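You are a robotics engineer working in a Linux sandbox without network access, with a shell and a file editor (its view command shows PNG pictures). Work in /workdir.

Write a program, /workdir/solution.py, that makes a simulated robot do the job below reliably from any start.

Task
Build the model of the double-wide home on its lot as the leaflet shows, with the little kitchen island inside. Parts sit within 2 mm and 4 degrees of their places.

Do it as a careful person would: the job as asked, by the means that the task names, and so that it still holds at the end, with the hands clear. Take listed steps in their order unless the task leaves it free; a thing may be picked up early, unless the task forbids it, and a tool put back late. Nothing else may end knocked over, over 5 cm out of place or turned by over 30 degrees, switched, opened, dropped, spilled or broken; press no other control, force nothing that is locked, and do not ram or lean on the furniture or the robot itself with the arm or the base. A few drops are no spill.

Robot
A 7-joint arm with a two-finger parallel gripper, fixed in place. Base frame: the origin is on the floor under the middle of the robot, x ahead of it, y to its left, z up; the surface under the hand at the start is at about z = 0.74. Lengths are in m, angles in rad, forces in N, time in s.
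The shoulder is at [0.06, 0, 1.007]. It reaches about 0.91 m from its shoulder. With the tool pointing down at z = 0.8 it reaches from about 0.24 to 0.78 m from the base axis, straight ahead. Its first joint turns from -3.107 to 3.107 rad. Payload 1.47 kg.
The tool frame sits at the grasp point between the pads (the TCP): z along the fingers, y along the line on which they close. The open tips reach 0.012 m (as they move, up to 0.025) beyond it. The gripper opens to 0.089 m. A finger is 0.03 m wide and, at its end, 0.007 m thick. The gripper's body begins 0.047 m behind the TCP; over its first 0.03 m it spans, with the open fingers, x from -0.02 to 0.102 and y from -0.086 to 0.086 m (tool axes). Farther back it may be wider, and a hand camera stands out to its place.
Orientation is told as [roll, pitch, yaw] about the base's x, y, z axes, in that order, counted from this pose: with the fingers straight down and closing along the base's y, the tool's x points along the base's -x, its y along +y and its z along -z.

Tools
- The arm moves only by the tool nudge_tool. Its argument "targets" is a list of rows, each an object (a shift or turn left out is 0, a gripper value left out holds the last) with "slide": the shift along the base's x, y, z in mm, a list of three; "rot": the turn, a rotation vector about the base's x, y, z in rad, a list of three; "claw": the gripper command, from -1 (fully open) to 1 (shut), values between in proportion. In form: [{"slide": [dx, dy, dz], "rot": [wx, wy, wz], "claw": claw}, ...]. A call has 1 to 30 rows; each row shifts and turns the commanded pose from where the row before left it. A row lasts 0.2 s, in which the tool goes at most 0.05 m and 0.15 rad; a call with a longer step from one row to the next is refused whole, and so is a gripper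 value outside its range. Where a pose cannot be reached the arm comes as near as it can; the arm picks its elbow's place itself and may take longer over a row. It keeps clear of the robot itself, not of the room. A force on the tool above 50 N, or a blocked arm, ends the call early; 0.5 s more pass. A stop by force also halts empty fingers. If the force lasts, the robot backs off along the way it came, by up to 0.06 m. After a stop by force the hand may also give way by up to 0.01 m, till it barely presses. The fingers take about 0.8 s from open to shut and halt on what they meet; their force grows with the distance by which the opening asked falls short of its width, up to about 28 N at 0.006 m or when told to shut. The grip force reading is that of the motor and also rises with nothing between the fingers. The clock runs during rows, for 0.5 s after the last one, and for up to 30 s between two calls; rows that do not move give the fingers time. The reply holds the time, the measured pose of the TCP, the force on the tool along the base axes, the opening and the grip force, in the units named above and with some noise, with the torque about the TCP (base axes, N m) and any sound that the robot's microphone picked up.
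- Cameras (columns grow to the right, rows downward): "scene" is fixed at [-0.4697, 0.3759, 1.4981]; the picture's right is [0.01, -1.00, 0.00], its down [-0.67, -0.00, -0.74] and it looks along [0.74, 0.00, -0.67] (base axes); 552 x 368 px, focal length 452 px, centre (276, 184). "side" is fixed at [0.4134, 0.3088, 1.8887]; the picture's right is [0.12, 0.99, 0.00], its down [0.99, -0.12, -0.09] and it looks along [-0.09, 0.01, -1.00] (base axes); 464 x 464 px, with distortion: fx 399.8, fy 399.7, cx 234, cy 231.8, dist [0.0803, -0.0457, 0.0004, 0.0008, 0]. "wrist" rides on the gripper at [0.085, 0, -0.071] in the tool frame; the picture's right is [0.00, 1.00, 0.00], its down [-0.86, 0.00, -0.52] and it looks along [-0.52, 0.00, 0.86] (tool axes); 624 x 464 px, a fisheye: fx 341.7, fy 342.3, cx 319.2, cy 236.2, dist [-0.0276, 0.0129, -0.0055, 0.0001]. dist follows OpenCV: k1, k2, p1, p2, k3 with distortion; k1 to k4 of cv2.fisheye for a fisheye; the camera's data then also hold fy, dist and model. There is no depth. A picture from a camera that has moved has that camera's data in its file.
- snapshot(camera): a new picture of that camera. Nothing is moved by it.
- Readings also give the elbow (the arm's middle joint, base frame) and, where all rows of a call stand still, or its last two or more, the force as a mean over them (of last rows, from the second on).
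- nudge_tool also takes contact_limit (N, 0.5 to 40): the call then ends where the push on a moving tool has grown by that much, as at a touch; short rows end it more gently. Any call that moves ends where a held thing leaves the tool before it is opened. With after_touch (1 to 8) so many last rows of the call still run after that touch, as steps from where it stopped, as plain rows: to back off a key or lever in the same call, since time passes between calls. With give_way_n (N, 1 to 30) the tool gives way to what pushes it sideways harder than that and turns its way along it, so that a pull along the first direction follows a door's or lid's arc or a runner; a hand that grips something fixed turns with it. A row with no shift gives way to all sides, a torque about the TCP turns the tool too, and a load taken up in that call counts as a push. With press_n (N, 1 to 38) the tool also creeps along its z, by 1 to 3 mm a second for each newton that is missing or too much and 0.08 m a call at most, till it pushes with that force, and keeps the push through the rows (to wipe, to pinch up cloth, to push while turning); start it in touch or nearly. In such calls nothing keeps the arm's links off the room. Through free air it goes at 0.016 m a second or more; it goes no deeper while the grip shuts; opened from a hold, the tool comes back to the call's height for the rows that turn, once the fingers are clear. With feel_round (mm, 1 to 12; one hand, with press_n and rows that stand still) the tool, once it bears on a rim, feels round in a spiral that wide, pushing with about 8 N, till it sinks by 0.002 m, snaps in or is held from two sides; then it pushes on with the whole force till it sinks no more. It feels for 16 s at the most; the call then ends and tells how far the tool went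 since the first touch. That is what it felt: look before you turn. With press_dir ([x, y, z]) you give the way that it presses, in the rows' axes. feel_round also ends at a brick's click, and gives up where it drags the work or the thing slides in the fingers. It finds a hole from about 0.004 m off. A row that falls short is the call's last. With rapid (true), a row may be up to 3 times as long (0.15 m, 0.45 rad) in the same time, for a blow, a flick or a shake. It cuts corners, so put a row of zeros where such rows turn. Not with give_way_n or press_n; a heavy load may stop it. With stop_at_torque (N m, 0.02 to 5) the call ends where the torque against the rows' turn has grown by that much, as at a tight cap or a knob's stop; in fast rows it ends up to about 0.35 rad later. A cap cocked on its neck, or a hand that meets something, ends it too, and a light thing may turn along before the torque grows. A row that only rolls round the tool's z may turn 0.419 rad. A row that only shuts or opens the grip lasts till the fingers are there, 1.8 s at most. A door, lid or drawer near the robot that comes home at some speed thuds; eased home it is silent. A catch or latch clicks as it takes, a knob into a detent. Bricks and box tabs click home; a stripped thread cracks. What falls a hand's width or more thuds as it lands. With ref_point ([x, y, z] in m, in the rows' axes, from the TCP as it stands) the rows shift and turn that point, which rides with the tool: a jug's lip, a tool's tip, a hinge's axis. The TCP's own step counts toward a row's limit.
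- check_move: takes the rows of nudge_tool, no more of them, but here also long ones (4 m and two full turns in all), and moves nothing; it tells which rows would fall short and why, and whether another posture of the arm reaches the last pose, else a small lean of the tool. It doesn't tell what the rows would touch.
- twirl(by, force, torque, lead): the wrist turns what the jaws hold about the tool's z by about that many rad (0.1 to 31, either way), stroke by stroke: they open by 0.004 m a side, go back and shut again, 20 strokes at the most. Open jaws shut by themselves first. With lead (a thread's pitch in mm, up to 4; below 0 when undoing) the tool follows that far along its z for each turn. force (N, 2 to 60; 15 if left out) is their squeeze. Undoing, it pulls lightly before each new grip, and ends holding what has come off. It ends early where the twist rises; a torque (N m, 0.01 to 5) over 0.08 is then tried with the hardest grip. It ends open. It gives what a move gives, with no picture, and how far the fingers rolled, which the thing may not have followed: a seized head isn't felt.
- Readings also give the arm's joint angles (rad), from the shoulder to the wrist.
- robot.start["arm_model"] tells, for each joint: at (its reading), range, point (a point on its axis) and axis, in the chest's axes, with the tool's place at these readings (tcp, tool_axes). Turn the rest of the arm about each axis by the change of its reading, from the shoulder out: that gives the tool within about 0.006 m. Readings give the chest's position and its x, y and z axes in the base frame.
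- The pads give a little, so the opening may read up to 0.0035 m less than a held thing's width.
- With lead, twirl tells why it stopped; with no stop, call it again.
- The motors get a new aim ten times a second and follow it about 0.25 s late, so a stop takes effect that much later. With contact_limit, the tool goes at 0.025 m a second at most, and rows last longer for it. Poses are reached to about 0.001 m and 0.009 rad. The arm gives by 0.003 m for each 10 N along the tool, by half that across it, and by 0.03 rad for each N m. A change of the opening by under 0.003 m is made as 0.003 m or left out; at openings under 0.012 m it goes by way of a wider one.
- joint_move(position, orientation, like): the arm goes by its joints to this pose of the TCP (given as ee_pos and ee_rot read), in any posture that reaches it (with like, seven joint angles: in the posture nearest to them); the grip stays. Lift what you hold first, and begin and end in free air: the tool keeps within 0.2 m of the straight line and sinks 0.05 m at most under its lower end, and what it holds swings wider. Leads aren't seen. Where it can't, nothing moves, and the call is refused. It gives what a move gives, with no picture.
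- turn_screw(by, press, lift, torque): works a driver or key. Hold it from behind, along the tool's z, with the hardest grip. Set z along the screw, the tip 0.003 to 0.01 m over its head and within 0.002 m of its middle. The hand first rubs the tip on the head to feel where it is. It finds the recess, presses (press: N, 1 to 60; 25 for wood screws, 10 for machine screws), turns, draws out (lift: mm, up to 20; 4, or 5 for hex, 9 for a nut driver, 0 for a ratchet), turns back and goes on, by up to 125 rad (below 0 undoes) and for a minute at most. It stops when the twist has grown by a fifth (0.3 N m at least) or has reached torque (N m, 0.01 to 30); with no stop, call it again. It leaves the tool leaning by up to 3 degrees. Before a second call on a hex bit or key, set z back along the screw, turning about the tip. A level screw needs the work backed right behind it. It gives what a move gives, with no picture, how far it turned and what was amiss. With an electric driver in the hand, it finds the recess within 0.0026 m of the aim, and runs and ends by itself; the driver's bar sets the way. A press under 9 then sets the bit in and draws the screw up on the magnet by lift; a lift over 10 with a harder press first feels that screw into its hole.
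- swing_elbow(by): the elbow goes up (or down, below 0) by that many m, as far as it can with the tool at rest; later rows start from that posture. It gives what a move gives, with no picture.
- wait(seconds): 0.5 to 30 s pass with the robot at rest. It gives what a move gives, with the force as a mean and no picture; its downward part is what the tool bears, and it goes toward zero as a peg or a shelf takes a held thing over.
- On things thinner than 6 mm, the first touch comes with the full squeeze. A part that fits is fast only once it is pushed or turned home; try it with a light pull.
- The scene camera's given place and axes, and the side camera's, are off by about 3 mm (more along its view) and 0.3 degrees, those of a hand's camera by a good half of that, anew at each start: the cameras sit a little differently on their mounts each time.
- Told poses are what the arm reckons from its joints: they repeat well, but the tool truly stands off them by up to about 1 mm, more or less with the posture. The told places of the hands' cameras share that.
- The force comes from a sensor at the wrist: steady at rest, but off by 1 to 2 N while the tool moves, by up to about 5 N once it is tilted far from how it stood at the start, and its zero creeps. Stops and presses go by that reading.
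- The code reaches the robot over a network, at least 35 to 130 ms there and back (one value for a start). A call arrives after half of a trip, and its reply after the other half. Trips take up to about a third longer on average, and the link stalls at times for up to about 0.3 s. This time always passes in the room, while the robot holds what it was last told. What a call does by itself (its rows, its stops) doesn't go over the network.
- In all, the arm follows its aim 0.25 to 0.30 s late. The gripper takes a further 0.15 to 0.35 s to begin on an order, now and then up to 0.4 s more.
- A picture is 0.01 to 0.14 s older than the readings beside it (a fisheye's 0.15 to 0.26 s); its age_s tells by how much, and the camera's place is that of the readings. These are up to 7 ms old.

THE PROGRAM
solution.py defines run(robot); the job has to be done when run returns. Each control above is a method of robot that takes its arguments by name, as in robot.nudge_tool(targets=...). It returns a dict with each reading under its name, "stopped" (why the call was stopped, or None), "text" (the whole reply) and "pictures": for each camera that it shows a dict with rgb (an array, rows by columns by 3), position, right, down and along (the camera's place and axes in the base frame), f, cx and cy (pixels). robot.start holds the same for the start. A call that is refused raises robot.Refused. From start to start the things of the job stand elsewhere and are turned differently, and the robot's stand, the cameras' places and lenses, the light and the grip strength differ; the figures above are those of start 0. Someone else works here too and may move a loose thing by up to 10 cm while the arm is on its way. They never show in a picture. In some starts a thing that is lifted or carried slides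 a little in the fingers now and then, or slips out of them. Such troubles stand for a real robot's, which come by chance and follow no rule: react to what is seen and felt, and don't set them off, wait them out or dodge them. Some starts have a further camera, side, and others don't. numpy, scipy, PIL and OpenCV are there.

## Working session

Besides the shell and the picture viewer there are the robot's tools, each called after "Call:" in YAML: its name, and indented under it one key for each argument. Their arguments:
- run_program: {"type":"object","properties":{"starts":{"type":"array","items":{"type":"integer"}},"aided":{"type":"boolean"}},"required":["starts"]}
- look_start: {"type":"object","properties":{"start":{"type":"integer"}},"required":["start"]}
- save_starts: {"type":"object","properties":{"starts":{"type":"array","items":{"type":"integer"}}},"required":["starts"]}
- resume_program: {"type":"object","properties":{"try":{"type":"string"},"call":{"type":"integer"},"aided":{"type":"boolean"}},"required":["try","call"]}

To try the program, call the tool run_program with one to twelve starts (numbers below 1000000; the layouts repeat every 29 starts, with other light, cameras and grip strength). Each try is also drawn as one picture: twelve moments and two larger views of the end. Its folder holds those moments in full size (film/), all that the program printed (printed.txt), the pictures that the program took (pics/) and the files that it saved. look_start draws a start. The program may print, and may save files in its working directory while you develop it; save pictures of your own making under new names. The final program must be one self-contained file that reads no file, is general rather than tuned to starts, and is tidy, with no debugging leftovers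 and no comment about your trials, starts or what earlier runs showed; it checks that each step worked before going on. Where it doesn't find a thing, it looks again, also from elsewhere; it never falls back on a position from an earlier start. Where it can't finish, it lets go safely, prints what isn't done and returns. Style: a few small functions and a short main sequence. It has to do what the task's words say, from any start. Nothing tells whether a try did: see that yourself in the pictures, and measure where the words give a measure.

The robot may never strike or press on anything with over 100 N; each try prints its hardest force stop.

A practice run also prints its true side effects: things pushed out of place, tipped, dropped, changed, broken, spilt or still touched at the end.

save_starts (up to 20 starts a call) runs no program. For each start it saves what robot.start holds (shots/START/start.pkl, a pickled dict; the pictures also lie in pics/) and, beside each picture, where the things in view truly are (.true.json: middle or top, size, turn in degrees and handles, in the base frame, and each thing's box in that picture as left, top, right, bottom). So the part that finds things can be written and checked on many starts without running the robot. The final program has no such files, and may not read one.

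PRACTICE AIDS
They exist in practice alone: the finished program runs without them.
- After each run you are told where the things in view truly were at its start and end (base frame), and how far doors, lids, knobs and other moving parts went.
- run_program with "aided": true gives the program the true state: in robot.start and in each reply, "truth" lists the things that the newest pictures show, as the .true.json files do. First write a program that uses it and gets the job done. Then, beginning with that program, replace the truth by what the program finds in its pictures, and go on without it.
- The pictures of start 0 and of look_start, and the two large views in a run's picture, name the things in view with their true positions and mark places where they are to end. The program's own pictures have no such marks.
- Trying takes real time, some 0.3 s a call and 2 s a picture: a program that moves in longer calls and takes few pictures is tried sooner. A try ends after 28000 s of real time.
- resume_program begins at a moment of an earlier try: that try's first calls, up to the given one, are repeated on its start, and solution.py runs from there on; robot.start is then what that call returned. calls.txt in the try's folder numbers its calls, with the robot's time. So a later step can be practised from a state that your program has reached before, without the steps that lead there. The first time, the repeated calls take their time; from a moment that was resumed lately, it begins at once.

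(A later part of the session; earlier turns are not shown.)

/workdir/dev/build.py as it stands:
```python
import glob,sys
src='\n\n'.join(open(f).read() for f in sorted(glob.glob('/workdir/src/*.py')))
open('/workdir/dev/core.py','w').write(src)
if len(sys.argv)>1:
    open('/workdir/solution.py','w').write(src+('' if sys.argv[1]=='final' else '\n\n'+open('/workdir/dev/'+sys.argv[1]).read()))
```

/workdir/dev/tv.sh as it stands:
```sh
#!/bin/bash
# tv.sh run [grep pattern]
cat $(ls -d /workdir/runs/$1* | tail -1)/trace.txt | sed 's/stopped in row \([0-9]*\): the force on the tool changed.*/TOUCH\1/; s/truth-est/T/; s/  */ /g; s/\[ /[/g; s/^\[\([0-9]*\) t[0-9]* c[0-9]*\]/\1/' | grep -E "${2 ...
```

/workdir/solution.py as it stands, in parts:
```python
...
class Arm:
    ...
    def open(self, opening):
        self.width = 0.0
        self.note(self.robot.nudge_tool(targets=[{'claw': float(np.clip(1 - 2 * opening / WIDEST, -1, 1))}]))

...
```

```bash
cd /workdir; cat src/60_site.py src/70_job.py
```

```text
# ---------------------------------------------------------------- moving about and looking

class Site:
    """What is known of the table and the things on it, with the arm's ways to move and to look there."""

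    def __init__(self, robot):
        self.arm = Arm(robot)
        self.mount = inv(self.arm.tool) @ camera_pose(robot.start['pictures']['wrist'])
        self.correction, self.white, self.table = np.eye(4), None, None
        self.lot, self.leaflet = Thing('lot', lot_shape()), Thing('leaflet', leaflet_shape())
        self.parts, self.built = kit(self.lot), [self.lot]
        self.fixtures = [slab(310)]
        self.held = self.grip = None

    def things(self):
        return [thing for thing in (self.lot, self.leaflet, *self.parts) if thing.pose is not None]

    def balls(self):
        hand = hand_balls(self.arm.opening)
        return np.vstack([load_balls(self.held, self.grip), hand]) if self.arm.width else hand

    def climb(self):
        """Rises straight up till the hand and its load are above everything on the table."""
        high = aloft(self.arm.aim, self.balls())
        if high[2, 3] > self.arm.tool[2, 3] + 3:
            self.arm.slide(high)

    def travel(self, goal):
        """Goes to this posture over everything on the table."""
        self.climb()
        stops = route(self.arm.q, goal, self.balls(), [slab(CRUISE - 20)] + self.fixtures)
        if stops is None:
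            raise Failed('there is no free way')
        for a, b in zip(stops, stops[1:]):
            for q in np.linspace(a, b, int(abs(b - a).max() / 1.5) + 2)[1:]:
                self.arm.swing(q)

    def go_above(self, tool):
        stops = approach(tool, self.balls(), self.fixtures)
        if stops is None:
            raise Failed('the place is out of reach')
        self.travel(stops[0])

    def look(self):
        shot = self.arm.picture()
        if self.arm.width:
            self.held.pose = self.arm.tool @ inv(self.grip)
        white = np.array([1.35, 1.27, 1.16]) * shot['rgb'].mean() if self.white is None else self.white
        return Picture(shot, self.arm.tool, self.arm.opening, self.correction, white)

    def look_at(self, spot, distance, side, lean=0.0):
        """Takes a picture of a spot from above, with the camera on about this side of the hand and leaning that way."""
        obstacles = [slab(CRUISE - 20)] + self.fixtures
        for more, turn in itertools.product((0, -0.2, 0.2, -0.45, 0.45), (0, 0.5, -0.5, 1, -1)):
            camera = flat(*spot[:2], TABLE, side + turn) @ pitched(lean + more) @ flat(z=distance) @ DOWN @ flat(yaw=-np.pi / 2)
            q = posture(camera @ inv(self.mount), obstacles)
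            if q is not None and awkwardness(q) < 1.3 and room(q[None], self.balls(), obstacles) > 12:
                with contextlib.suppress(Failed):
                    self.travel(q)
                    return self.look()
        return None

    def on_table(self, spot):
        """Whether a part may lie at this spot."""
        x, y, _ = apply(inv(self.table), np.r_[spot, TABLE])
        return abs(x) < 750 and -400 < y < 90


def find_lot(site):
    """Finds the lot and the leaflet behind it from high up, and returns the pictures taken."""
    pictures = []
    for azimuth, reach in ((0.4, 350), (-0.3, 350), (1.1, 350), (0.1, 450), (0.8, 450), (-1.1, 350), (1.9, 350)):
        picture = site.look_at(SHOULDER + apply(flat(yaw=azimuth), np.array([reach, 0, 0])), 470, azimuth, 0.15)
        if picture and site.lot.pose is None:
            identify([site.lot], [picture], [], lambda spot: norm(spot - SHOULDER[:2]) < 800)
        if picture and site.lot.pose is not None:
            concrete = apply(site.lot.pose, stripe(-50, 50, 40, 12))
            if site.white is None:
                site.white = picture.white = np.median(picture.sample(picture.project(concrete)), 0)
            pictures.append(picture)
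            identify([site.leaflet], [picture], [site.lot], lambda spot: norm(spot - site.lot.pose[:2, 3]) < 400)
        if site.leaflet.pose is not None:
            return pictures
    raise Failed('the lot and its leaflet are not in sight')


def survey(site):
    """Finds the lot, the leaflet and the parts, and measures how the camera sits on the hand."""
    pictures = find_lot(site)
    stand = bar(-210, 210, (-47, 0), (47, 0), (3, 300), (8, 300))
    window = [box(-2000, 2000, 112, 500, 0, 1000), box(-2000, 2000, 96, 500, 0, 68)]
    site.fixtures = [obstacle(site.leaflet.pose, stand, *window)]
    site.table = site.leaflet.pose @ flat(x=(inv(site.leaflet.pose) @ site.lot.pose)[0, 3])
    back = heading(site.table) + np.pi / 2
    pictures += [site.look_at(site.lot.pose[:3, 3], 270, back + turn, 0.3) for turn in (np.pi / 2, -np.pi / 2)]
    views = [site.look_at(apply(site.table, np.array([x, -140, 0])), 290, back) for x in (-440, -250, 250, 410)]
    site.correction = calibrate(site.lot, list(filter(None, pictures + views)), [site.leaflet])
    for picture in filter(None, views):
        picture.pose = picture.told @ site.correction
    identify(site.parts, list(filter(None, views)), site.things(), site.on_table)
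    search(site, site.parts)


def search(site, parts, near=None):
    """Looks for those of the parts whose place is not known: round a spot if one is given, then all over the table."""
    back = heading(site.table) + np.pi / 2
    views = [] if near is None else [(near, 260, back), (near, 200, back + 1), (near, 200, back - 1)]
    views += [(apply(site.table, np.array([x, y, 0])), 210, back) for y in (-50, -220) for x in (-470, -320, 320, 450)]
    for spot, distance, side in views:
        missing = [part for part in parts if part.pose is None]
        picture = missing and site.look_at(spot, distance, side)
        if picture:
            identify(missing, [picture], site.things(), site.on_table)


def review(site, picture, parts):
    """Fits those of the loose parts that the picture should show to it, and forgets the places of those that are gone."""
    for part in parts:
        if len(picture.edges([part], site.things())[0]) > 0.1 * len(part.shape.points):
            slack, pivot = on_table(part, 2)
            if picture.fit([part], slack, site.things(), pivot)[0] < 0.35:
                part.pose = None
# ---------------------------------------------------------------- handling a part

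def descend(site, tool):
    """Goes over a tool pose and straight down to it, and stops at a touch."""
    arm = site.arm
    if norm((tool - arm.aim)[:2, 3]) > 1.5:
        arm.slide(flat(z=arm.aim[2, 3] - tool[2, 3]) @ tool)
    arm.slide(tool, 5, contact_limit=4)
    if arm.stopped:
        raise Failed('the hand met something on its way')


def pick(site, part, grip, width):
    """Takes the part up with this grip."""
    arm = site.arm
    near = [other for other in site.parts if other not in site.built and other.pose is not None
            and other.shape.distance(apply(inv(other.pose), part.pose[:3, 3])) < 130]
    site.climb()
    arm.open(width + SPARE)
    site.go_above(part.pose @ grip)
    for height in (30, 0, None):
        review(site, site.look(), near)
        if any(other.pose is None for other in near):
            raise Failed('something has been moved')
        if height is not None:
            descend(site, flat(z=height) @ part.pose @ grip)
    miss = untwist(inv(part.pose @ grip) @ arm.tool)
    if norm(miss[:3]) > 4:
        raise Failed('the fingers are not round it')
    site.held, site.grip = part, grip @ twist(miss * [1, 0, 1, 0, 1, 0])
    arm.open(0)
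    if not -4 < arm.opening - width < 2:
        raise Failed('the fingers did not close on it')
    arm.width = arm.opening
    arm.rise(15, 5)


def release(site):
    site.held.pose = site.arm.tool @ inv(site.grip)
    site.arm.open(site.arm.opening + SPARE)
    site.arm.rise(20, 5)


def sight_building(site, picture, pivot):
    """Fits the lot and all that is built on it to the picture."""
    level = flat(*site.lot.pose[:2, 3], TABLE, heading(site.lot.pose)) @ inv(site.lot.pose)
    for thing in site.built:
        thing.pose = level @ thing.pose
    support, _ = picture.fit(site.built, (1.5, 1.5, 1, 0.004, 0.004, 0.008), site.things(), pivot)
    if support < 0.35:
        raise Failed('the lot is not where it was')


def sight_load(site, picture):
    """Measures how the held part sits in the fingers, where it may have slid."""
    tool, part = site.arm.tool, site.held
    slid = Thing(part.name, part.shape, part.pose)
    others = [thing for thing in site.things() if thing is not part]
    support = picture.fit([part], (0.3, 0.4, 0.08, 0.003, 0.001, 0.003), others, tool)[0]
    better = picture.fit([slid], (3, 0.4, 4, 0.003, 0.06, 0.003), others, tool)[0]
    if max(support, better) < 0.4:
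        raise Failed('it does not sit in the fingers as it did')
    site.grip = inv(slid.pose if better > support + 0.15 else part.pose) @ tool


def insert(site, part, which):
    """Brings the held part to this one of its seats, pushes it home and lets go."""
    arm = site.arm

    def above(height, aside=0.0):
        return frame(site.lot.pose[:3, :3] @ [0, aside, height]) @ part.seats()[which] @ site.grip

    def sight():
        picture = site.look()
        sight_building(site, picture, part.seats()[which])
        if part.holder is not site.lot:
            picture.fit([part.holder], (0.4, 0.4, 0.2, 0.002, 0.002, 0.003), site.things())
        sight_load(site, picture)

    site.go_above(above(0, part.aside))
    sight()
    descend(site, above(part.hover, part.aside))
    sight()
    for along, across in ((0, 0), (0, 0), (1, 0), (-1, 0), (0, 1), (0, -1), (2, 0), (-2, 0)):
        arm.slide(above(part.hover), 2)
        sight()
        offset = frame(unit(arm.tool[:3, 0] * [1, 1, 0]) * along + arm.tool[:3, 1] * across)
        arm.settle(offset @ above(part.hover - 2))
        arm.slide(offset @ above(-1.5), 1.2, contact_limit=6)
        if arm.tool[2, 3] - above(0)[2, 3] < 2:
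            return release(site)
    raise Failed('it does not go home')


def check_seat(site, part, which):
    """Looks whether the part sits in its place."""
    picture = site.look()
    sight_building(site, picture, part.seats()[which])
    part.pose = part.seats()[which]
    support, _ = picture.fit([part], (1.2, 1.2, 1.2, 0.015, 0.015, 0.015), site.things())
    off = untwist(inv(part.seats()[which]) @ part.pose)
    if support < 0.3 or norm(off[:3]) > 1.8 or norm(off[3:]) > 0.06:
        raise Failed('it does not sit in its place')
    part.pose = part.seats()[which]
    site.built.append(part)


def free_places(site, part):
    """Poses on the bare table at which the part has room all round."""
    others = [thing for thing in site.things() + site.fixtures if thing is not part]
    spots = [site.table @ flat(x, y) for x in range(-480, 420, 30) for y in (-220, -180, -140)]
    gaps = clearance(np.array([spot[None, :3, 3] for spot in spots]), 0, others, part.shape.high[0] + 70)
    best = max(zip(gaps, spots), key=lambda pair: pair[0] - 0.05 * abs(norm(pair[1][:2, 3] - SHOULDER[:2]) - 480))[1]
    return [best @ flat(yaw=yaw) for yaw in np.arange(0, 6.28, np.pi / 4)]


def set_down(site, place):
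    """Lays the held part on the table."""
    site.go_above(place @ site.grip)
    sight_load(site, site.look())
    descend(site, flat(z=10) @ place @ site.grip)
    site.arm.slide(flat(z=-2) @ place @ site.grip, 1.2, contact_limit=4)
    release(site)
    site.held.pose = place


# ---------------------------------------------------------------- the job

def advance(site, part):
    """Takes the part to its seat, or else to a free place from which one grip will do that."""
    things = site.things() + site.fixtures
    cost, grip, width, seat = plan(part, part.seats(), things)
    if cost < 5.5:
        which = int(np.argmin([norm(seat - one) for one in part.seats()]))
        pick(site, part, grip, width)
        insert(site, part, which)
        return check_seat(site, part, which)
    cost, grip, width, place = plan(part, free_places(site, part), things)
    if grip is None:
        raise Failed('there is no way to grip it')
    pick(site, part, grip, width)
    set_down(site, place)


def recover(site, part):
    """Frees the hand after a mishap, and finds the part and whatever else has moved."""
    arm = site.arm
    if arm.width:
        with contextlib.suppress(Failed):
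            site.climb()
            place = min(free_places(site, part), key=lambda place: norm((place @ site.grip - arm.tool)[:3, :3]))
            set_down(site, place)
    if not arm.width:
        spot, part.pose = arm.tool[:3, 3], None
        arm.open(max(arm.opening, 30))
        search(site, site.parts, spot)


def install(site, part):
    """Builds the part in, with several tries, and tells whether that worked."""
    for _ in range(7):
        try:
            if part.pose is not None and part not in site.built and not site.arm.width:
                advance(site, part)
        except Failed as why:
            print(f'{part.name}: {why}')
            recover(site, part)
    return part in site.built


def run(robot):
    site = Site(robot)
    site.arm.rise(max(1100 - site.arm.tool[2, 3], 0))
    survey(site)
    for part in site.parts:
        if not install(site, part):
            break
    site.climb()
    print('Not done:', [part.name for part in site.parts if part not in site.built])
```

```bash
cd /workdir; python3 dev/build.py w_log.py; python3 -c "import ast;ast.parse(open('solution.py').read())"; ls start0/pics; cat dev/lk.py | head -50
```

```text
000_scene.json
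000_scene.png
000_side.json
000_side.png
000_wrist.json
000_wrist.png
from data import *
import glob
PARTS={p.name:p for p in kit(None)}; PARTS['lot']=Thing('lot',SHAPES['model lot']); PARTS['leaflet']=Thing('leaflet',SHAPES['model leaflet'])
def rdir(run): return sorted(glob.glob(f'/workdir/runs/{run}*'))[-1]
def lk(run,k):
    l=pickle.load(open(f'{rdir(run)}/look{k:03d}.pkl','rb')); p=Picture(l['cam'],l['tool'],l['opening'],l['correction'],l['white']); p.log=l
    T={n:Thing(n,PARTS[n].shape,pose,PARTS[n].turn) for n,pose in l['poses'].items()}
    return p,T
if __name__=='__main__':
    run=sys.argv[1]; ims=[]
    for a in sys.argv[2:]:
        p,T=lk(run,int(a.rstrip('o'))); ims.append(overlay(p,list(T.values()) if a.endswith('o') else [],k=1))
    C.sheet(ims,min(3,len(ims)),'/workdir/view/a.png',sys.argv[2:])
```

Call:
run_program:
  starts: [9,1]
  aided: true

```text
start 9: the program ran to its end; ended at 631 s after 439 calls; force stops 0; side effects: none; picture: runs/015_start9/film.png
truly, at the start (base frame, m): model lot middle [0.405, 0.047, 0.755], turned -90.0 degrees; model chassis middle [0.383, 0.232, 0.746], turned 2.0 degrees; model chassis middle [0.413, 0.343, 0.746], turned 1.0 degrees; cream model section middle [0.335, 0.483, 0.76], turned -57.0 degrees; grey model section middle [0.482, 0.557, 0.76], turned 75.0 degrees; model island middle [0.457, 0.286, 0.746], turned 21.0 degrees; cooler roof middle [0.402, -0.154, 0.755], turned -7.0 degrees; chimney roof middle [0.42, -0.255, 0.758], turned -8.0 degrees; ridge cap middle [0.395, -0.353, 0.752], turned 5.0 degrees; model porch middle [0.585, 0.514, 0.748], turned -31.0 degrees; model stairway middle [0.467, 0.404, 0.746], turned 164.0 degrees; porch canopy middle [0.615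, -0.316, 0.768], turned 95.0 degrees; model tree middle [0.595, -0.21, 0.778], turned -92.0 degrees; yard sign middle [0.542, -0.363, 0.758], turned 170.0 degrees; model leaflet middle [0.583, 0.06, 0.89], turned -89.0 degrees; wide window middle [0.706, 0.1, 1.085], slid to -0.0 (shut 0.0, open 0.3)
truly, at the end (base frame, m): model lot middle [0.406, 0.047, 0.755], turned -90.0 degrees; model chassis middle [0.473, 0.048, 0.758], turned 90.0 degrees; model chassis middle [0.419, 0.048, 0.758], turned -90.0 degrees; cream model section middle [0.419, 0.047, 0.784], turned -90.0 degrees; grey model section middle [0.474, 0.048, 0.784], turned 90.0 degrees; model island middle [0.418, 0.087, 0.775], turned -90.0 degrees; cooler roof middle [0.417, 0.047, 0.813], turned -90.0 degrees; chimney roof middle [0.476, 0.048, 0.816], turned 90.0 degrees; ridge cap middle [0.447, 0.047, 0.819], turned 90.0 degrees; model porch middle [0.37, 0.017, 0.76], turned -90.0 degrees; model stairway middle [0.337, 0.017, 0.758], turned -90.0 degrees; porch canopy middle [0.371, 0.017, 0.78], turned -90.0 degrees; model tree middle [0.595, -0.21, 0.778], turned -92.0 degrees; yard sign middle [0.542, -0.363, 0.758], turned 170.0 degrees; model leaflet middle [0.583, 0.06, 0.89], turned -89.0 degrees; wide window middle [0.706, 0.1, 1.085], slid to -0.0 (shut 0.0, open 0.3)
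truly, parts that move: wide window slides from 0 (shut) to 300 (open) mm: -0 at the start, -0 to -0 on the way, -0 at the end
canopy: it does not sit in its place
Not done: ['canopy', 'sign', 'tree']

start 1: the program ran to its end; ended at 198 s after 119 calls; force stops 0; side effects: none; picture: runs/015_start1/film.png
truly, at the start (base frame, m): model lot middle [0.351, -0.064, 0.755], turned -83.0 degrees; model chassis middle [0.372, 0.151, 0.746], turned 0.0 degrees; model chassis middle [0.35, 0.23, 0.746], turned 0.0 degrees; cream model section middle [0.311, 0.306, 0.76], turned -180.0 degrees; grey model section middle [0.357, 0.397, 0.76], turned 0.0 degrees; model island middle [0.408, 0.463, 0.746], turned -81.0 degrees; cooler roof middle [0.409, -0.272, 0.755], turned -1.0 degrees; chimney roof middle [0.35, -0.356, 0.758], turned 0.0 degrees; ridge cap middle [0.358, -0.501, 0.752], turned 93.0 degrees; model porch middle [0.52, 0.407, 0.748], turned -59.0 degrees; model stairway middle [0.47, 0.324, 0.746], turned 127.0 degrees; porch canopy middle [0.48, -0.433, 0.768], turned -36.0 degrees; model tree middle [0.548, -0.44, 0.778], turned 90.0 degrees; yard sign middle [0.246, -0.423, 0.758], turned 150.0 degrees; wide window middle [0.656, 0.0, 1.085], slid to -0.0 (shut 0.0, open 0.3); model leaflet middle [0.54, 0.011, 0.89], turned -90.0 degrees
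truly, at the end (base frame, m): model lot middle [0.351, -0.064, 0.755], turned -83.0 degrees; model chassis middle [0.418, -0.055, 0.758], turned -83.0 degrees; model chassis middle [0.363, -0.062, 0.758], turned 97.0 degrees; cream model section middle [0.311, 0.306, 0.76], turned -180.0 degrees; grey model section middle [0.296, 0.372, 0.76], turned 1.0 degrees; model island middle [0.408, 0.463, 0.746], turned -81.0 degrees; cooler roof middle [0.409, -0.272, 0.755], turned -1.0 degrees; chimney roof middle [0.35, -0.356, 0.758], turned 0.0 degrees; ridge cap middle [0.358, -0.501, 0.752], turned 93.0 degrees; model porch middle [0.52, 0.407, 0.748], turned -59.0 degrees; model stairway middle [0.47, 0.324, 0.746], turned 127.0 degrees; porch canopy middle [0.48, -0.433, 0.768], turned -36.0 degrees; model tree middle [0.548, -0.44, 0.778], turned 90.0 degrees; yard sign middle [0.246, -0.423, 0.758], turned 150.0 degrees; folded yellow t-shirt middle [0.147, 0.65, 0.771], turned -89.0 degrees; folded yellow t-shirt middle [0.15, 0.654, 0.75], turned -91.0 degrees
truly, parts that move: wide window slides from 0 (shut) to 300 (open) mm: -0 at the start, -0 to -0 on the way, -0 at the end
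grey section: something has been moved
Not done: ['grey section', 'cream section', 'island', 'chimney roof', 'cooler roof', 'ridge cap', 'porch', 'stairway', 'canopy', 'sign', 'tree']
```

```bash
cd /workdir; dev/tv.sh 015_start9 | cut -c1-170 | grep -vE "identify|slide" | sed -n '60,330p'
```

```text
69 fit front chassis+0 0.87/715 [0.05 0.01 0.11] [-1.48 0.57 -0.25] T [-0.2 0.29 -0.11] yaw -0.4 tilt 0
69 fit cream section+0 0.95/256 [0.17 -0.06 0.36] [-1. -1.09 0.42] T [-0.39 0.59 0.19] yaw 0.2 tilt 0
69 fit stairway+0 0.91/206 [-0.23 0.03 -0.16] [-0.37 0.2 3.39] T [-1.05 1.13 0.33] yaw 0.1 tilt 0
70 nudge [0.07 0.05 -29.89] -> [413.3 343.1 769.4] F [-0.6 0.1 0.1] op 22.1 
72 look 16 pick
72 fit front chassis+0 0.84/613 [-0.14 0.16 0.07] [0.04 0.31 -0.38] T [-0.06 0.14 -0.19] yaw -0.4 tilt 0
72 fit cream section+0 0.94/259 [-0.2 -0.15 -0.03] [-1.88 -1.02 0.42] T [-0.17 0.47 0.21] yaw 0.1 tilt 0
72 fit stairway+0 0.87/209 [0.08 -0.16 -0.08] [-0.23 0.67 -1.2 ] T [-1.02 0.95 0.41] yaw 0.1 tilt 0
73 nudge [0 0 0] 1.0 -> [413.2 342.9 769.5] F [-0.4 0.2 0.2] op 12.2 
78 look 17 sight
78 fit lot+1 0.83/1290 [0.01 0.11 -0.14] [1.83 -3.3 0.29] T [-0.1 0.58 0.17] yaw -0.0 tilt 0
78 fit front chassis+0 0.82/606 [0.13 0.64 -0.21] [2.29 -0.41 -2.3 ] T [0.57 0.53 -0.09] yaw -0.3 tilt 0
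78 fit front chassis+0 0.85/606 [0.31 0.62 -0.37] [1.99 -6.98 -2.17] T [0.55 0.52 -0.26] yaw -0.3 tilt 0
79 nudge [-0.1 0.79 -82.39] -> [417.4 46.7 805.3] F [-0.6 0.2 -0.5] op 12.2 
81 look 18 sight
81 fit lot+1 0.78/1208 [-0.33 0.11 0.37] [-2.68 -2.12 -3.36] T [-0.24 0.25 -0.4 ] yaw 0.2 tilt 0
81 fit front chassis+0 0.89/606 [0.08 0.22 0.03] [-0.49 -0.12 1.99] T [0.28 1.29 0.23] yaw 0.2 tilt 1
81 fit front chassis+0 0.88/606 [0.1 0.22 0.05] [-0.54 -1.74 1.94] T [0.3 1.29 0.25] yaw 0.2 tilt 1
84 look 19 sight
84 fit lot+1 0.80/1208 [-0.01 -0.09 0.36] [-2.37 -2.66 0.63] T [-0.12 0.28 -0.39] yaw 0.2 tilt 0
84 fit front chassis+0 0.90/606 [0.03 0.01 0.06] [1.2 -0.11 0.28] T [-0.18 0.55 0.29] yaw 0.2 tilt 0
84 fit front chassis+0 0.89/606 [0.02 0. 0.08] [1.05 -2.51 0.26] T [-0.12 0.55 0.32] yaw 0.2 tilt 0
87 nudge [-0.05 -0.06 -22.5 ] -> [417.6 47.6 798.1] F [-0.9 -0.3 0.9] op 12.2 TOUCH7
90 look 20 sight
90 fit lot+1 0.79/1203 [-0.08 0.13 0.21] [-1.65 -3.31 -0.26] T [-0.23 0.23 -0.23] yaw 0.2 tilt 0
90 fit front chassis+0 0.87/605 [0.01 0.04 -0.06] [-1.01 0.02 0.46] T [0.47 1.33 -0.16] yaw 0.2 tilt 0
90 fit front chassis+0 0.88/605 [0.05 0.03 -0.11] [-0.94 0.15 0.45] T [0.43 1.32 -0.22] yaw 0.2 tilt 0
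92 nudge [-0.04 -0.07 -22.5 ] -> [417.4 47.5 781.2] F [-1.4 -0.3 2.6] op 12.2 
93 nudge [0 0 0] 0.4999999999999999 -> [417.2 47.5 779.1] F [-0.6 0. 0.2] op 22.1 
96 look 21 check_seat
96 fit lot+1 0.83/1205 [-0.04 0.05 0.4 ] [-2.79 -2.83 0.54] T [-0.26 0.23 -0.44] yaw 0.1 tilt 0
96 fit front chassis+0 0.81/690 [-0.02 0.28 -0.33] [3.43 0.32 1.15] T [0.22 1.24 -0.07] yaw 0.1 tilt 0
96 PLAN grey section 1.7 w4 at [0. 4. 37.65] pitch 0 head 90
98 nudge [0 0 0] 0.6846846846846847 -> [417.3 48. 880.7] F [-0.5 0.1 0.2] op 14.1 
103 look 22 pick
103 fit grey section+0 0.81/999 [-0.06 0.41 0.34] [0.36 0.03 -0.77] T [0.12 0.4 -0.11] yaw 0.5 tilt 0
103 fit porch+0 0.89/79 [0.37 0. 0.09] [-0.08 0.49 -3.06] T [0.24 0.32 -0.53] yaw 0.1 tilt 0
104 nudge [-0.4 0.05 -72.81] -> [478.7 557.2 806.5] F [-0.6 0. 0.3] op 14.1 
106 look 23 pick
106 fit grey section+0 0.81/805 [0.15 -0.23 0.11] [-0.11 0.14 0.59] T [-0.14 0.31 -0.22] yaw 0.4 tilt 0
106 fit porch+0 0.90/71 [0.11 -0.07 0.17] [-0.21 0.64 6.5 ] T [0.3 0.2 -0.7] yaw -0.3 tilt 0
107 nudge [0.26 0.09 -29.89] -> [477.9 557.5 776.8] F [-0.6 0.2 0.2] op 14.1 
109 look 24 pick
109 fit grey section+0 0.80/701 [-0.09 -0.03 0.12] [-2.03 -0.41 1.34] T [-0.11 0.4 -0.34] yaw 0.3 tilt 0
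109 fit porch+0 0.73/79 [0.12 0.05 -0.01] [-0.03 -0.15 -1.39] T [0.43 0.19 -0.69] yaw -0.2 tilt 0
110 nudge [0 0 0] 1.0 -> [478. 557.6 777.2] F [-0.7 0.4 0.2] op 3.8 
116 look 25 sight
116 fit lot+2 0.80/1982 [0.21 0.27 0.12] [0.51 -0.38 0.63] T [0.05 0.11 -0.16] yaw 0.1 tilt 0
116 fit grey section+0 0.82/657 [0.23 -0.24 0.33] [-0.5 -0.31 -1.07] T [0.42 0.62 -0.1 ] yaw 0.3 tilt 0
116 fit grey section+0 0.82/657 [0.15 -0.21 0.47] [-0.58 -0.81 -1.04] T [0.33 0.59 0.04] yaw 0.3 tilt 0
117 nudge [-0.18 0.26 -81.89] -> [469.1 47.1 812.6] F [-0.6 0.2 -0.8] op 3.8 
119 look 26 sight
119 fit lot+2 0.79/1315 [0.12 -0.43 0.09] [3.79 0.73 -0.61] T [-0.34 -0.05 -0.35] yaw 0.1 tilt 0
119 fit grey section+0 0.85/656 [-0.15 0.14 -0.2 ] [-0.09 -0.21 -0.51] T [-0.14 0.08 -0.7 ] yaw 0.3 tilt 0
119 fit grey section+0 0.85/656 [-0.09 0.12 -0.29] [-0.07 -0.67 -0.38] T [-0.09 0.1 -0.8 ] yaw 0.3 tilt 0
122 look 27 sight
122 fit lot+2 0.79/1317 [0.04 -0.11 0.03] [5.61 0.32 -0.05] T [-0.34 -0.09 -0.41] yaw 0.1 tilt 0
122 fit grey section+0 0.84/656 [0.06 -0.02 -0.06] [0.04 -0.16 0.01] T [-0.09 0.1 -0.76] yaw 0.3 tilt 0
122 fit grey section+0 0.84/656 [0.07 -0.02 -0.08] [0.08 -0.48 0.02] T [-0.08 0.1 -0.79] yaw 0.3 tilt 0
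124 nudge [-0.06 -0. -10.5 ] -> [469.2 47.2 801.5] F [-1.8 -0.2 0.3] op 3.8 TOUCH9
125 nudge [0 0 0] 0.6891891891891891 -> [469.9 46.6 801.5] F [-0.6 0.1 0.2] op 14.1 
128 look 28 check_seat
128 fit lot+2 0.80/1217 [-0.08 -0.01 0.08] [2.42 1.54 0.09] T [-0.25 0.02 -0.24] yaw 0.1 tilt 0
128 fit grey section+0 0.81/773 [-0.17 -0.04 0.14] [-3.86 -1.64 3.38] T [0.22 0.33 -0.22] yaw -0.1 tilt 0
128 PLAN cream section 0.9 w4 at [0. 0. 37.65] pitch 0 head 90
130 nudge [0 0 0] 0.6846846846846847 -> [469.2 46.4 880.2] F [-0.6 0.1 0.1] op 14.1 
135 look 29 pick
135 fit cream section+0 0.88/947 [0.35 0.18 0.37] [3.55 -1.14 1.24] T [-0.44 0.68 -0.16] yaw 0.1 tilt 0
136 nudge [0.21 -0.23 -72.77] -> [335.6 482.5 807.6] F [-1. 0.1 0.1] op 14.1 
138 look 30 pick
138 fit cream section+0 0.87/790 [0.03 -0. -0.05] [1.47 -0.81 -0.89] T [-0.42 0.71 -0.12] yaw 0.1 tilt 0
139 nudge [-0.05 -0.03 -30.05] -> [335.5 482.3 777.3] F [-0.9 0.1 0.2] op 14.1 
141 look 31 pick
141 fit cream section+0 0.86/706 [0.02 -0.05 -0.11] [0.21 0.65 0.6 ] T [-0.4 0.77 -0.01] yaw 0.1 tilt 0
142 nudge [0 0 0] 1.0 -> [335.5 482.2 777.4] F [-0.9 0.1 0.3] op 3.8 
147 look 32 sight
147 fit lot+3 0.82/1889 [0.47 0.34 -0.25] [1.26 -0.36 1.97] T [-0.56 0.54 0.26] yaw 0.0 tilt 0
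147 fit cream section+0 0.85/679 [0.1 0.59 -0.11] [1.81 -0.36 -2.4 ] T [0.44 0.49 -0.22] yaw 0.2 tilt 0
147 fit cream section+0 0.85/679 [0.13 0.59 -0.16] [1.77 -1.04 -2.32] T [0.43 0.5 -0.27] yaw 0.2 tilt 0
148 nudge [0.03 0.03 -82.56] -> [413.1 47.2 811.2] F [-0.7 0.1 -0.7] op 3.8 
150 look 33 sight
150 fit lot+3 0.78/1028 [0.38 -0.16 -0.13] [3.51 -0.51 1.26] T [-0.46 0.94 0.18] yaw -0.1 tilt 0
150 fit cream section+0 0.81/579 [0.16 0.32 0.1 ] [-1.13 -0.43 1.38] T [-0.23 0.74 0.17] yaw 0.1 tilt 0
150 fit cream section+0 0.81/580 [0.13 0.31 0.13] [-1.16 -1.33 1.53] T [-0.18 0.72 0.21] yaw 0.2 tilt 0
153 look 34 sight
153 fit lot+3 0.76/974 [-0.05 -0.45 0.07] [1.4 -0.77 0.33] T [-0.07 0.91 -0.05] yaw -0.1 tilt 0
153 fit cream section+0 0.79/563 [-0.51 -0.13 -0.12] [0.25 -0.18 0.29] T [-0.02 1.41 -0.25] yaw 0.2 tilt 0
153 fit cream section+0 0.80/563 [-0.48 -0.12 -0.16] [0.26 -0.71 0.33] T [-0.04 1.41 -0.29] yaw 0.2 tilt 0
155 nudge [0.01 -0.01 -10.5 ] -> [417.9 47.1 801.6] F [-1. 0.2 0.5] op 3.8 TOUCH9
156 nudge [0 0 0] 0.6891891891891891 -> [417.9 47.1 801.6] F [-0.5 0.2 0.3] op 14.1 
159 look 35 check_seat
159 fit lot+3 0.81/1013 [0.15 0.51 -0.47] [6.14 -1.89 0.25] T [-0.66 1.1 0.54] yaw -0.1 tilt 0
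159 fit cream section+0 0.81/610 [-0.1 -0.03 0.36] [-1.76 1.04 3.64] T [0.27 0.94 0.11] yaw -0.3 tilt 0
159 PLAN island 3.2 w35.9 at [0. 0. 30.37] pitch 0 head 90
161 nudge [0 0 0] -0.03378378378378377 -> [417.1 46.9 881.1] F [-0.6 0.1 0. ] op 46.1 
164 look 36 pick
164 fit island+0 0.86/191 [-0.28 0.63 -0.04] [-0.41 0.12 -9.87] T [0. 1.21 0.52] yaw 0.1 tilt 0
164 fit stairway+0 0.86/142 [0.58 -0. -0.07] [-0.31 0.09 3.15] T [-0.46 0.79 0.48] yaw -0.1 tilt 0
165 nudge [-0.49 0.5 -79.5 ] -> [457.7 284.4 799.2] F [-0.7 0. 0.3] op 46.1 
167 look 37 pick
167 fit island+0 0.88/193 [0.1 0.09 0.2 ] [0.05 0.09 -5.56] T [-0.06 1.09 0.32] yaw 0.5 tilt 0
167 fit stairway+0 0.90/80 [-0.28 -0.44 -0.21] [-0.5 -0.05 -3.12] T [-0.85 0.44 0.69] yaw 0.1 tilt 0
168 nudge [0.07 0.12 -29.8 ] -> [457.4 283.7 768.9] F [-0.6 0. 0.3] op 46.1 
170 look 38 pick
170 fit island+0 0.74/193 [0.22 0.08 0.46] [0.7 -0.06 -1.29] T [-0.24 0.94 -0.14] yaw 0.5 tilt 0
170 fit stairway+0 0.84/66 [-0.35 -0.44 -0.15] [-0.63 -0.03 -0.35] T [-1.31 0.13 0.84] yaw 0.1 tilt 0
171 nudge [0 0 0] 1.0 -> [457.4 283.8 769.2] F [-0.6 -0.1 0.8] op 35.8 
177 look 39 sight
177 fit lot+4 0.85/1985 [-0.34 -0.26 -0.16] [1.73 -0.31 0.08] T [-0.51 0.79 0.17] yaw -0.1 tilt 0
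177 fit cream section+0 0.86/781 [-0.12 0. 0.06] [1.28 -0.09 3.09] T [0.31 0.64 0.09] yaw -0.3 tilt 0
177 fit island+0 0.86/123 [0.02 -0. 0.02] [-0.25 -0.02 0.27] T [0.47 0.1 0.67] yaw -0.1 tilt 0
177 fit island+0 0.95/123 [-1.7 -0. 2.21] [-0.38 -12.87 0.45] T [2.46 0.11 2.89] yaw -0.1 tilt 0
178 nudge [-0.21 0.37 -49.15] -> [416.3 86. 837.7] F [-0.7 -0.1 0.2] op 35.8 
180 look 40 sight
180 fit lot+4 0.83/1733 [0.19 -0.05 -0.4 ] [0.61 -0.51 0.45] T [-0.52 1. 0.39] yaw -0.1 tilt 0
180 fit cream section+0 0.88/622 [-0.02 0.01 0.01] [1.18 0.06 0. ] T [0.28 0.82 0.31] yaw -0.3 tilt 0
180 fit island+0 0.79/123 [0.39 0. 0.03] [-0.08 -0.05 0.09] T [-0.12 0.01 0.39] yaw -0.1 tilt 0
180 fit island+0 0.88/121 [4.22 0. -3.75] [0.09 -47.88 -0.12] T [-2.82 -0. -3.39] yaw -0.1 tilt 0
183 look 41 sight
183 fit lot+4 0.83/1732 [-0.02 0.09 -0.33] [1.04 -0.51 -0.16] T [-0.62 0.99 0.33] yaw -0.1 tilt 0
183 fit cream section+0 0.87/622 [-0.01 0.03 0.04] [0.45 0.18 0.21] T [0.18 0.81 0.2 ] yaw -0.3 tilt 0
183 fit island+0 0.75/123 [0.07 0. 0.01] [0.04 -0.01 -0.1 ] T [-0.2 0. 0.4] yaw -0.1 tilt 0
183 fit island+0 0.85/121 [4.31 0. -4.45] [0.1 -40.78 -0.2 ] T [-3.45 -0. -4.04] yaw -0.1 tilt 0
187 nudge [0.04 -0.02 -38.5 ] -> [415.6 86.3 798. ] F [-1.1 1. 4.6] op 35.8 
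188 nudge [0 0 0] -0.03153153153153143 -> [415.3 86.2 798. ] F [-0.7 -0.1 0.1] op 45.4 
191 look 42 check_seat
191 fit lot+4 0.81/1516 [0.1 -0.1 0.01] [0.11 -0.86 0.3 ] T [-0.55 1.12 -0.05] yaw -0.1 tilt 0
191 fit island+0 0.73/180 [0.49 0.14 -0.11] [-6.7 -1.16 -5.9 ] T [-0.78 1.41 -0.53] yaw 0.0 tilt 0
191 PLAN chimney roof 2.2 w14 at [0. -6. 48.06] pitch 0 head 90
193 nudge [0 0 0] 0.45945945945945943 -> [415.2 85.8 878.4] F [-0.9 0. 0.2] op 23.7 
197 look 43 pick
197 fit chimney roof+0 0.92/699 [0.09 0.04 0.02] [-2.94 0.62 -1.7 ] T [-0.11 0.55 -0.41] yaw 0.5 tilt 0
197 fit cooler roof+0 0.89/247 [0.13 0.01 -0.28] [-0.68 0.07 1.02] T [0.26 0.95 -0.77] yaw -0.3 tilt 0
197 fit ridge cap+0 0.83/162 [0.31 0.04 -0.11] [0.7 -0.25 -2.15] T [0.11 0.64 -0.22] yaw 0.3 tilt 0
198 nudge [0.13 0.16 -62.05] -> [419.7 -260.2 818.3] F [-0.7 0. 0.1] op 23.7 
200 look 44 pick
200 fit chimney roof+0 0.85/659 [-0.03 0.06 -0.01] [-1.2 -0.95 0.8 ] T [-0.07 0.46 -0.4 ] yaw 0.5 tilt 0
200 fit cooler roof+0 0.90/184 [-0.02 0.02 0.01] [-0.83 1.06 0.14] T [0.26 0.91 -0.78] yaw -0.3 tilt 0
201 nudge [-0.05 0.12 -30. ] -> [419.4 -259.5 787.7] F [-0.9 -0.1 0.2] op 23.7 
203 look 45 pick
203 fit chimney roof+0 0.85/642 [-0.11 0.05 -0.22] [0.87 -0.13 0.64] T [0.03 0.41 -0.18] yaw 0.4 tilt 0
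203 fit cooler roof+0 0.85/164 [-0.05 0.11 -0.22] [-0.8 0.16 -0.12] T [0.3 0.78 -0.56] yaw -0.3 tilt 0
204 nudge [0 0 0] 1.0 -> [419.4 -259.8 787.8] F [-0.9 0.3 0.3] op 14.1 
210 look 46 sight
210 fit lot+5 0.84/1734 [0.21 0.15 -0.17] [1.36 -2.3 -1. ] T [-0.35 0.75 0.08] yaw -0.1 tilt 0
210 fit grey section+0 0.82/349 [0.25 -0.13 0.23] [0.07 0.02 -0.08] T [-0.02 0.49 -0.06] yaw -0.1 tilt 0
210 fit chimney roof+0 0.85/614 [0.85 0.02 -0.05] [2.27 1.22 0.02] T [0.07 0.66 -0.45] yaw 0.0 tilt 0
210 fit chimney roof+0 0.89/614 [0.71 0.06 -0.4 ] [0.52 13. -0.39] T [0.28 0.57 -0.84] yaw -0.0 tilt 0
211 nudge [0.93 0.21 -48.09] -> [479.6 46. 856.2] F [-0.9 0.1 -0.6] op 14.1 
213 look 47 sight
213 fit lot+5 0.84/1552 [-0.33 0.12 -0.38] [4.48 -1.41 0.2 ] T [-0.01 1. 0.07] yaw -0.1 tilt 0
213 fit grey section+0 0.86/227 [0.3 -0.11 0.03] [-1.15 -0.03 -0.69] T [0.14 0.4 0.11] yaw -0.0 tilt 0
213 fit chimney roof+0 0.86/616 [0.25 -0.32 -0.04] [1.59 0.81 0.71] T [0.42 0.19 -0.09] yaw 0.0 tilt 0
213 fit chimney roof+0 0.88/619 [0.03 -0.34 -0.17] [0.63 12.09 0.58] T [0.53 0.19 -0.27] yaw 0.0 tilt 0
216 look 48 sight
216 fit lot+5 0.83/1525 [0.07 -0.38 -0.17] [2.89 -2.14 0.12] T [-0.2 0.82 -0.02] yaw -0.1 tilt 0
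216 fit grey section+0 0.87/225 [0.07 -0.09 0.02] [-0.99 0.29 0.5 ] T [-0.08 0.16 -0.11] yaw -0.1 tilt 0
216 fit chimney roof+0 0.86/614 [-0.3 0.2 -0.07] [-0.41 0.57 -0.28] T [0.59 0.39 0.03] yaw 0.0 tilt 0
216 fit chimney roof+0 0.87/614 [-1.51 -0.53 1.32] [2.16 24.27 1.24] T [0.09 1.17 1.3 ] yaw 0.1 tilt 0
220 nudge [-0.03 0.02 -10.5 ] -> [480.3 47.5 845.8] F [-1.8 1.1 4. ] op 14.1 
221 nudge [0 0 0] 0.4572072072072072 -> [480.1 47.5 845.9] F [-0.8 0.1 0.2] op 24.3 
224 look 49 check_seat
224 fit lot+5 0.84/1478 [-0.07 -0.21 -0.2 ] [5.11 -2.23 0.05] T [-0.15 0.76 -0.14] yaw -0.1 tilt 0
224 fit chimney roof+0 0.81/656 [0.28 -0.16 0.41] [-2.26 2.09 -0.9 ] T [-0.05 0.85 -0.49] yaw -0.0 tilt 0
224 PLAN cooler roof 1.4 w18 at [0. -6. 48.1] pitch 0 head 90
226 nudge [0 0 0] 0.36936936936936937 -> [479.8 47. 880.2] F [-0.8 0. 0.1] op 28.5 
229 look 50 pick
229 fit cooler roof+0 0.90/684 [-0.06 -0.13 0.09] [-1.57 0.42 0.26] T [0.36 0.89 -0.65] yaw -0.3 tilt 0
230 nudge [-0.04 -0.05 -62.1 ] -> [401.2 -158.7 818.1] F [-0.8 0.1 0.2] op 28.5 
232 look 51 pick
232 fit cooler roof+0 0.86/654 [0.12 0.42 -0.14] [-2.38 -1.32 0.02] T [0.2 0.45 -0.52] yaw -0.3 tilt 0
233 nudge [0.12 0.52 -30.13] -> [400.9 -158.5 787.9] F [-1. 0.1 0.2] op 28.5 
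235 look 52 pick
235 fit cooler roof+0 0.88/623 [-0.13 -0.35 0.41] [0.35 -0.22 -0.65] T [0.38 0.78 -0.92] yaw -0.3 tilt 0
236 nudge [0 0 0] 1.0 -> [401. -158.6 788. ] F [-1. 0.1 0.6] op 17.9 
242 look 53 sight
242 fit lot+6 0.78/1108 [0.37 0.65 -0. ] [-0.21 -0.51 0.23] T [-0.71 1.12 0. ] yaw -0.1 tilt 0
242 fit cream section+0 0.83/289 [0.1 -0.28 -0.08] [0.25 0.05 1.12] T [0.33 1.04 -0.02] yaw -0.4 tilt 0
242 fit cooler roof+0 0.87/597 [0.25 0.35 0.03] [-0.27 0.7 -2.52] T [-0.38 1.06 0.01] yaw 0.4 tilt 0
242 fit cooler roof+0 0.88/597 [0.06 0.25 0.04] [-1.1 7.74 -2.87] T [-0.41 0.98 -0.01] yaw 0.3 tilt 0
243 nudge [-0.42 0.14 -48.23] -> [407.9 45.9 857.1] F [-0.9 0.2 -0.5] op 17.9 
245 look 54 sight
245 fit lot+6 0.77/850 [-0.16 0.03 -0.08] [-0.08 -0.08 -1.17] T [-0.74 0.96 0.07] yaw -0.0 tilt 0
245 fit cream section+0 0.73/175 [0.19 -0.13 -0.06] [0.08 0.18 -0.08] T [0.44 1.09 0.1 ] yaw -0.3 tilt 0
245 fit cooler roof+0 0.88/598 [0.17 0.06 0.07] [1.11 0.15 -0.05] T [-0.51 0.54 -0.06] yaw -0.1 tilt 0
245 fit cooler roof+0 0.88/598 [0.12 0.06 0.15] [1.18 0.35 -0.03] T [-0.47 0.54 0.03] yaw -0.1 tilt 0
248 look 55 sight
248 fit lot+6 0.84/820 [-0.12 0.21 -0.22] [2.2 -1.15 -0.99] T [-1.04 0.87 0.25] yaw 0.0 tilt 0
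248 fit cream section+0 0.69/155 [0.05 -0. -0.03] [-0.04 0.09 -0.23] T [0.21 1.04 0.28] yaw -0.2 tilt 0
248 fit cooler roof+0 0.88/595 [0.28 0.14 0.07] [0.38 0.09 -0.06] T [0.01 0.57 -0.59] yaw -0.1 tilt 0
248 fit cooler roof+0 0.89/595 [0.23 0.14 0.17] [0.43 -0.23 0. ] T [0.07 0.56 -0.49] yaw -0.1 tilt 0
251 nudge [0.02 -0.01 -10.5 ] -> [411.4 46.9 846.1] F [-1.1 0.2 0.7] op 17.9 TOUCH9
252 nudge [0 0 0] 0.3716216216216216 -> [411.4 46.9 846. ] F [-1.1 0.1 0.1] op 28.5 
255 look 56 check_seat
255 fit lot+6 0.80/696 [0.04 -0.22 -0.05] [1.31 0.72 0.5 ] T [-0.91 0.9 0.07] yaw -0.0 tilt 0
255 fit cooler roof+0 0.87/629 [-0.32 0.05 0.3 ] [-2.79 -1.52 -2.69] T [0.1 0.82 -0.69] yaw -0.1 tilt 0
255 PLAN ridge cap 1.8 w18 at [22. 0. 41.1] pitch 0 head -0
257 nudge [0 0 0] 0.36936936936936937 -> [410.8 46.8 880.3] F [-1. 0. 0.3] op 28.5 
262 look 57 pick
262 fit ridge cap+0 0.91/219 [-0.26 -0.24 -0.13] [0. -0.66 1.17] T [0.36 0.9 -0.09] yaw 0.2 tilt 0
263 nudge [-0.27 -0.24 -69.36] -> [416.6 -352.1 810.8] F [-0.8 -0.2 0.2] op 28.5 
265 look 58 pick
265 fit ridge cap+0 0.93/219 [-0.14 0.04 0.25] [-0.02 0.15 -0.26] T [0.5 0.87 -0.34] yaw 0.3 tilt 0
266 nudge [-0.14 0.03 -29.75] -> [416.7 -351.9 780.1] F [-0.9 -0.2 0.2] op 28.5 
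268 look 59 pick
268 fit ridge cap+0 0.85/249 [0.17 0.03 0.05] [-0.13 1.27 0.45] T [0.32 0.82 -0.4 ] yaw 0.2 tilt 0
269 nudge [0 0 0] 1.0 -> [416.8 -352. 780.3] F [-0.9 0. 0.2] op 17.9 
275 look 60 sight
275 fit lot+7 0.81/579 [0.46 -0.05 0.24] [1.95 0.93 -1.09] T [-0.88 0.44 -0.32] yaw 0.1 tilt 0
275 fit ridge cap+0 0.49/172 [-0.05 0.43 -0. ] [-0.47 0.11 -0.92] T [-0.48 1.38 -3.95] yaw 0.0 tilt 4
275 fit ridge cap+0 0.75/172 [-1.52 0.2 2.31] [-0.01 64.45 1.65] T [-0.18 1.01 -0.28] yaw 0.2 tilt 4
277 nudge [0. 0. -27.36] -> [445.7 71. 869.7] F [-0.9 0.2 -0.1] op 17.9 
279 look 61 sight
279 fit lot+7 0.82/654 [0.02 0.14 -0.08] [1.69 -0.99 -1.26] T [-0.62 0.34 0.01] yaw 0.1 tilt 0
279 fit ridge cap+0 0.79/173 [0.19 0.01 0.03] [-0.12 0.34 -0.2 ] T [0.01 0.72 -0.31] yaw -0.0 tilt 0
279 fit ridge cap+0 0.80/173 [0.17 0.02 0.41] [-0.07 1.47 -0.1 ] T [0.01 0.73 0.1 ] yaw -0.0 tilt 0
282 look 62 sight
282 fit lot+7 0.84/650 [-0.29 -0.42 0.43] [1.56 0.04 -0.12] T [-0.94 0.61 -0.49] yaw 0.1 tilt 0
282 fit ridge cap+0 0.79/173 [-0.27 -0.17 -0. ] [0.18 -0.01 -0.28] T [-0.53 0.69 -0.13] yaw -0.0 tilt 0
282 fit ridge cap+0 0.79/171 [-0.32 -0.17 -0.04] [0.13 0.69 -0.26] T [-0.53 0.72 -0.16] yaw -0.0 tilt 0
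284 nudge [-0.03 -0. -20.5 ] -> [446.4 70.5 849.5] F [-1.6 0. 2.2] op 17.9 
285 nudge [0 0 0] 0.3716216216216216 -> [446.4 70.4 848.3] F [-1. 0.2 0.2] op 28.2 
288 look 63 check_seat
288 fit lot+7 0.84/609 [0.21 0.18 0.17] [1.29 0.65 0.4 ] T [-0.67 0.44 -0.22] yaw 0.1 tilt 0
288 fit ridge cap+0 0.82/237 [0.69 -0.74 0.76] [2.17 -5.17 2.24] T [-0.41 -0.14 -0.43] yaw -0.0 tilt 0
288 PLAN porch 2.2 w57.8 at [0. 3.02 26.11] pitch 10 head -90
290 nudge [0 0 0] -0.527027027027027 -> [445.6 70.5 881.8] F [-1. 0.4 0. ] op 67.8 
294 look 64 pick
294 fit porch+0 0.88/250 [-1.05 -0.14 -0.22] [-1.15 -0.07 -2.26] T [-0.54 0.62 -0.47] yaw -0.1 tilt 0
295 nudge [0.95 -0.44 -79.98] -> [584.3 511. 796.3] F [-0.5 0.4 -0.3] op 67.8 
297 look 65 pick
297 fit porch+0 0.87/250 [0.05 0.03 -0.01] [-0.02 0.26 -0.28] T [-0.48 0.62 -0.46] yaw -0.1 tilt 0
298 nudge [-0.07 0. -30.01] -> [584.8 511. 766.2] F [-0.9 0.3 -0.1] op 67.8 
300 look 66 pick
300 fit porch+0 0.81/250 [0.15 -0.24 -0.1 ] [2.1 -0. 1.85] T [-0.48 0.32 -0.37] yaw -0.2 tilt 0
301 nudge [0 0 0] 1.0 -> [584.9 511.1 766.7] F [-0.8 0.5 0.2] op 57.9 
307 look 67 sight
307 fit lot+8 0.80/793 [-0.28 -0.98 0.2 ] [-0.62 -3.47 3.54] T [-1.52 0.61 -0.33] yaw -0.1 tilt 0
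307 fit porch+0 0.89/193 [0.37 0.61 0.05] [-0.39 0.23 0.55] T [-0.35 0.77 -0.77] yaw -0.1 tilt 0
307 fit porch+0 0.87/192 [0.23 0.6 0.2 ] [-0.82 3.33 0.87] T [-0.29 0.78 -0.61] yaw 179.9 tilt 0
308 nudge [0.53 0.14 -92.86] -> [360.4 17. 790.7] F [-0.8 0.6 -0.5] op 57.9 
310 look 68 sight
310 fit lot+8 0.75/397 [0.14 0.36 1.57] [-3.33 3.94 -0.78] T [-1.18 0.45 -1.57] yaw -0.0 tilt 0
310 fit porch+0 0.89/73 [-0.21 0.21 -0. ] [-0.3 0.04 0.12] T [-0.07 0.78 -0.66] yaw -0.1 tilt 0
310 fit porch+0 0.88/73 [-0.7 0.21 0.33] [-0.26 3.46 0.04] T [0.29 0.79 -0.25] yaw 179.9 tilt 0
313 look 69 sight
313 fit lot+8 0.73/365 [-0.11 -0.07 0.64] [2.77 -3.54 1.95] T [-1.25 0.54 -0.64] yaw -0.2 tilt 0
313 fit porch+0 0.81/63 [0.16 0.01 0.02] [-0.04 0.11 0.05] T [-0.35 1.12 -0.59] yaw -0.1 tilt 0
313 fit porch+0 0.82/63 [-0.15 0.01 0.01] [-0.01 12.9 0.04] T [-0.27 1.12 -0.58] yaw 179.9 tilt 0
317 nudge [-0.03 0.04 -11.5 ] -> [366.7 17.1 778.7] F [-1.2 0.3 -0.1] op 57.9 TOUCH10
318 nudge [0 0 0] -0.5292792792792795 -> [366.7 17.1 778.7] F [-0.9 0.4 0.2] op 67.8 
321 look 70 check_seat
321 fit lot+8 0.79/439 [0.19 0.34 0.85] [4.01 -2.32 -0.85] T [-0.9 0.34 -0.77] yaw -0.1 tilt 0
321 fit porch+0 0.74/75 [-0.17 0.04 -0.46] [2.39 2.33 -4.32] T [-0.35 0.57 -0.39] yaw 0.1 tilt 0
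321 PLAN stairway 3.3 w30.0 at [-0. -7. 29.77] pitch 0 head 90
323 nudge [0 0 0] 0.09909909909909909 -> [367.2 17.1 876.8] F [-0.7 0.4 -0.2] op 40.0 
328 look 71 pick
328 fit stairway+0 0.79/165 [0.73 1.15 0.23] [-0.53 0.01 0.28] T [-0.29 1.03 0.61] yaw 0.1 tilt 0
329 nudge [-1.02 -0.92 -80.36] -> [469. 409. 799.6] F [-1.1 0.4 0.3] op 40.0 
331 look 72 pick
331 fit stairway+0 0.80/161 [-0.09 -0.23 0.2 ] [0.91 0.03 -2.57] T [-0.44 0.83 0.41] yaw 0.3 tilt 0
332 nudge [0.17 0.22 -29.8 ] -> [469.2 409.2 769.1] F [-0.8 0.4 0. ] op 40.0 
334 look 73 pick
334 fit stairway+0 0.81/161 [0.32 0.1 0.13] [-1.76 -0.16 2.37] T [-0.1 0.84 0.28] yaw 0.1 tilt 0
335 nudge [0 0 0] 1.0 -> [469.2 409.2 769.4] F [-1. 0.4 -0.1] op 30.1 
341 look 74 sight
341 fit lot+9 0.83/797 [0.06 -0.15 0.4 ] [0.21 2.56 -5.32] T [-0.85 0.74 -0.49] yaw 0.2 tilt 0
341 fit stairway+0 0.62/128 [0.32 0.81 0.02] [-1.21 0.02 0.94] T [-0.79 0.9 -1.98] yaw 0.2 tilt 1
341 fit stairway+0 0.84/113 [-2.29 0.43 3.8 ] [-0.63 11.71 0.47] T [1.56 0.46 1.71] yaw 0.2 tilt 1
343 nudge [0. 0. -88.92] -> [328. 17. 798.3] F [-1.1 0.6 0. ] op 30.1 
345 look 75 sight
```

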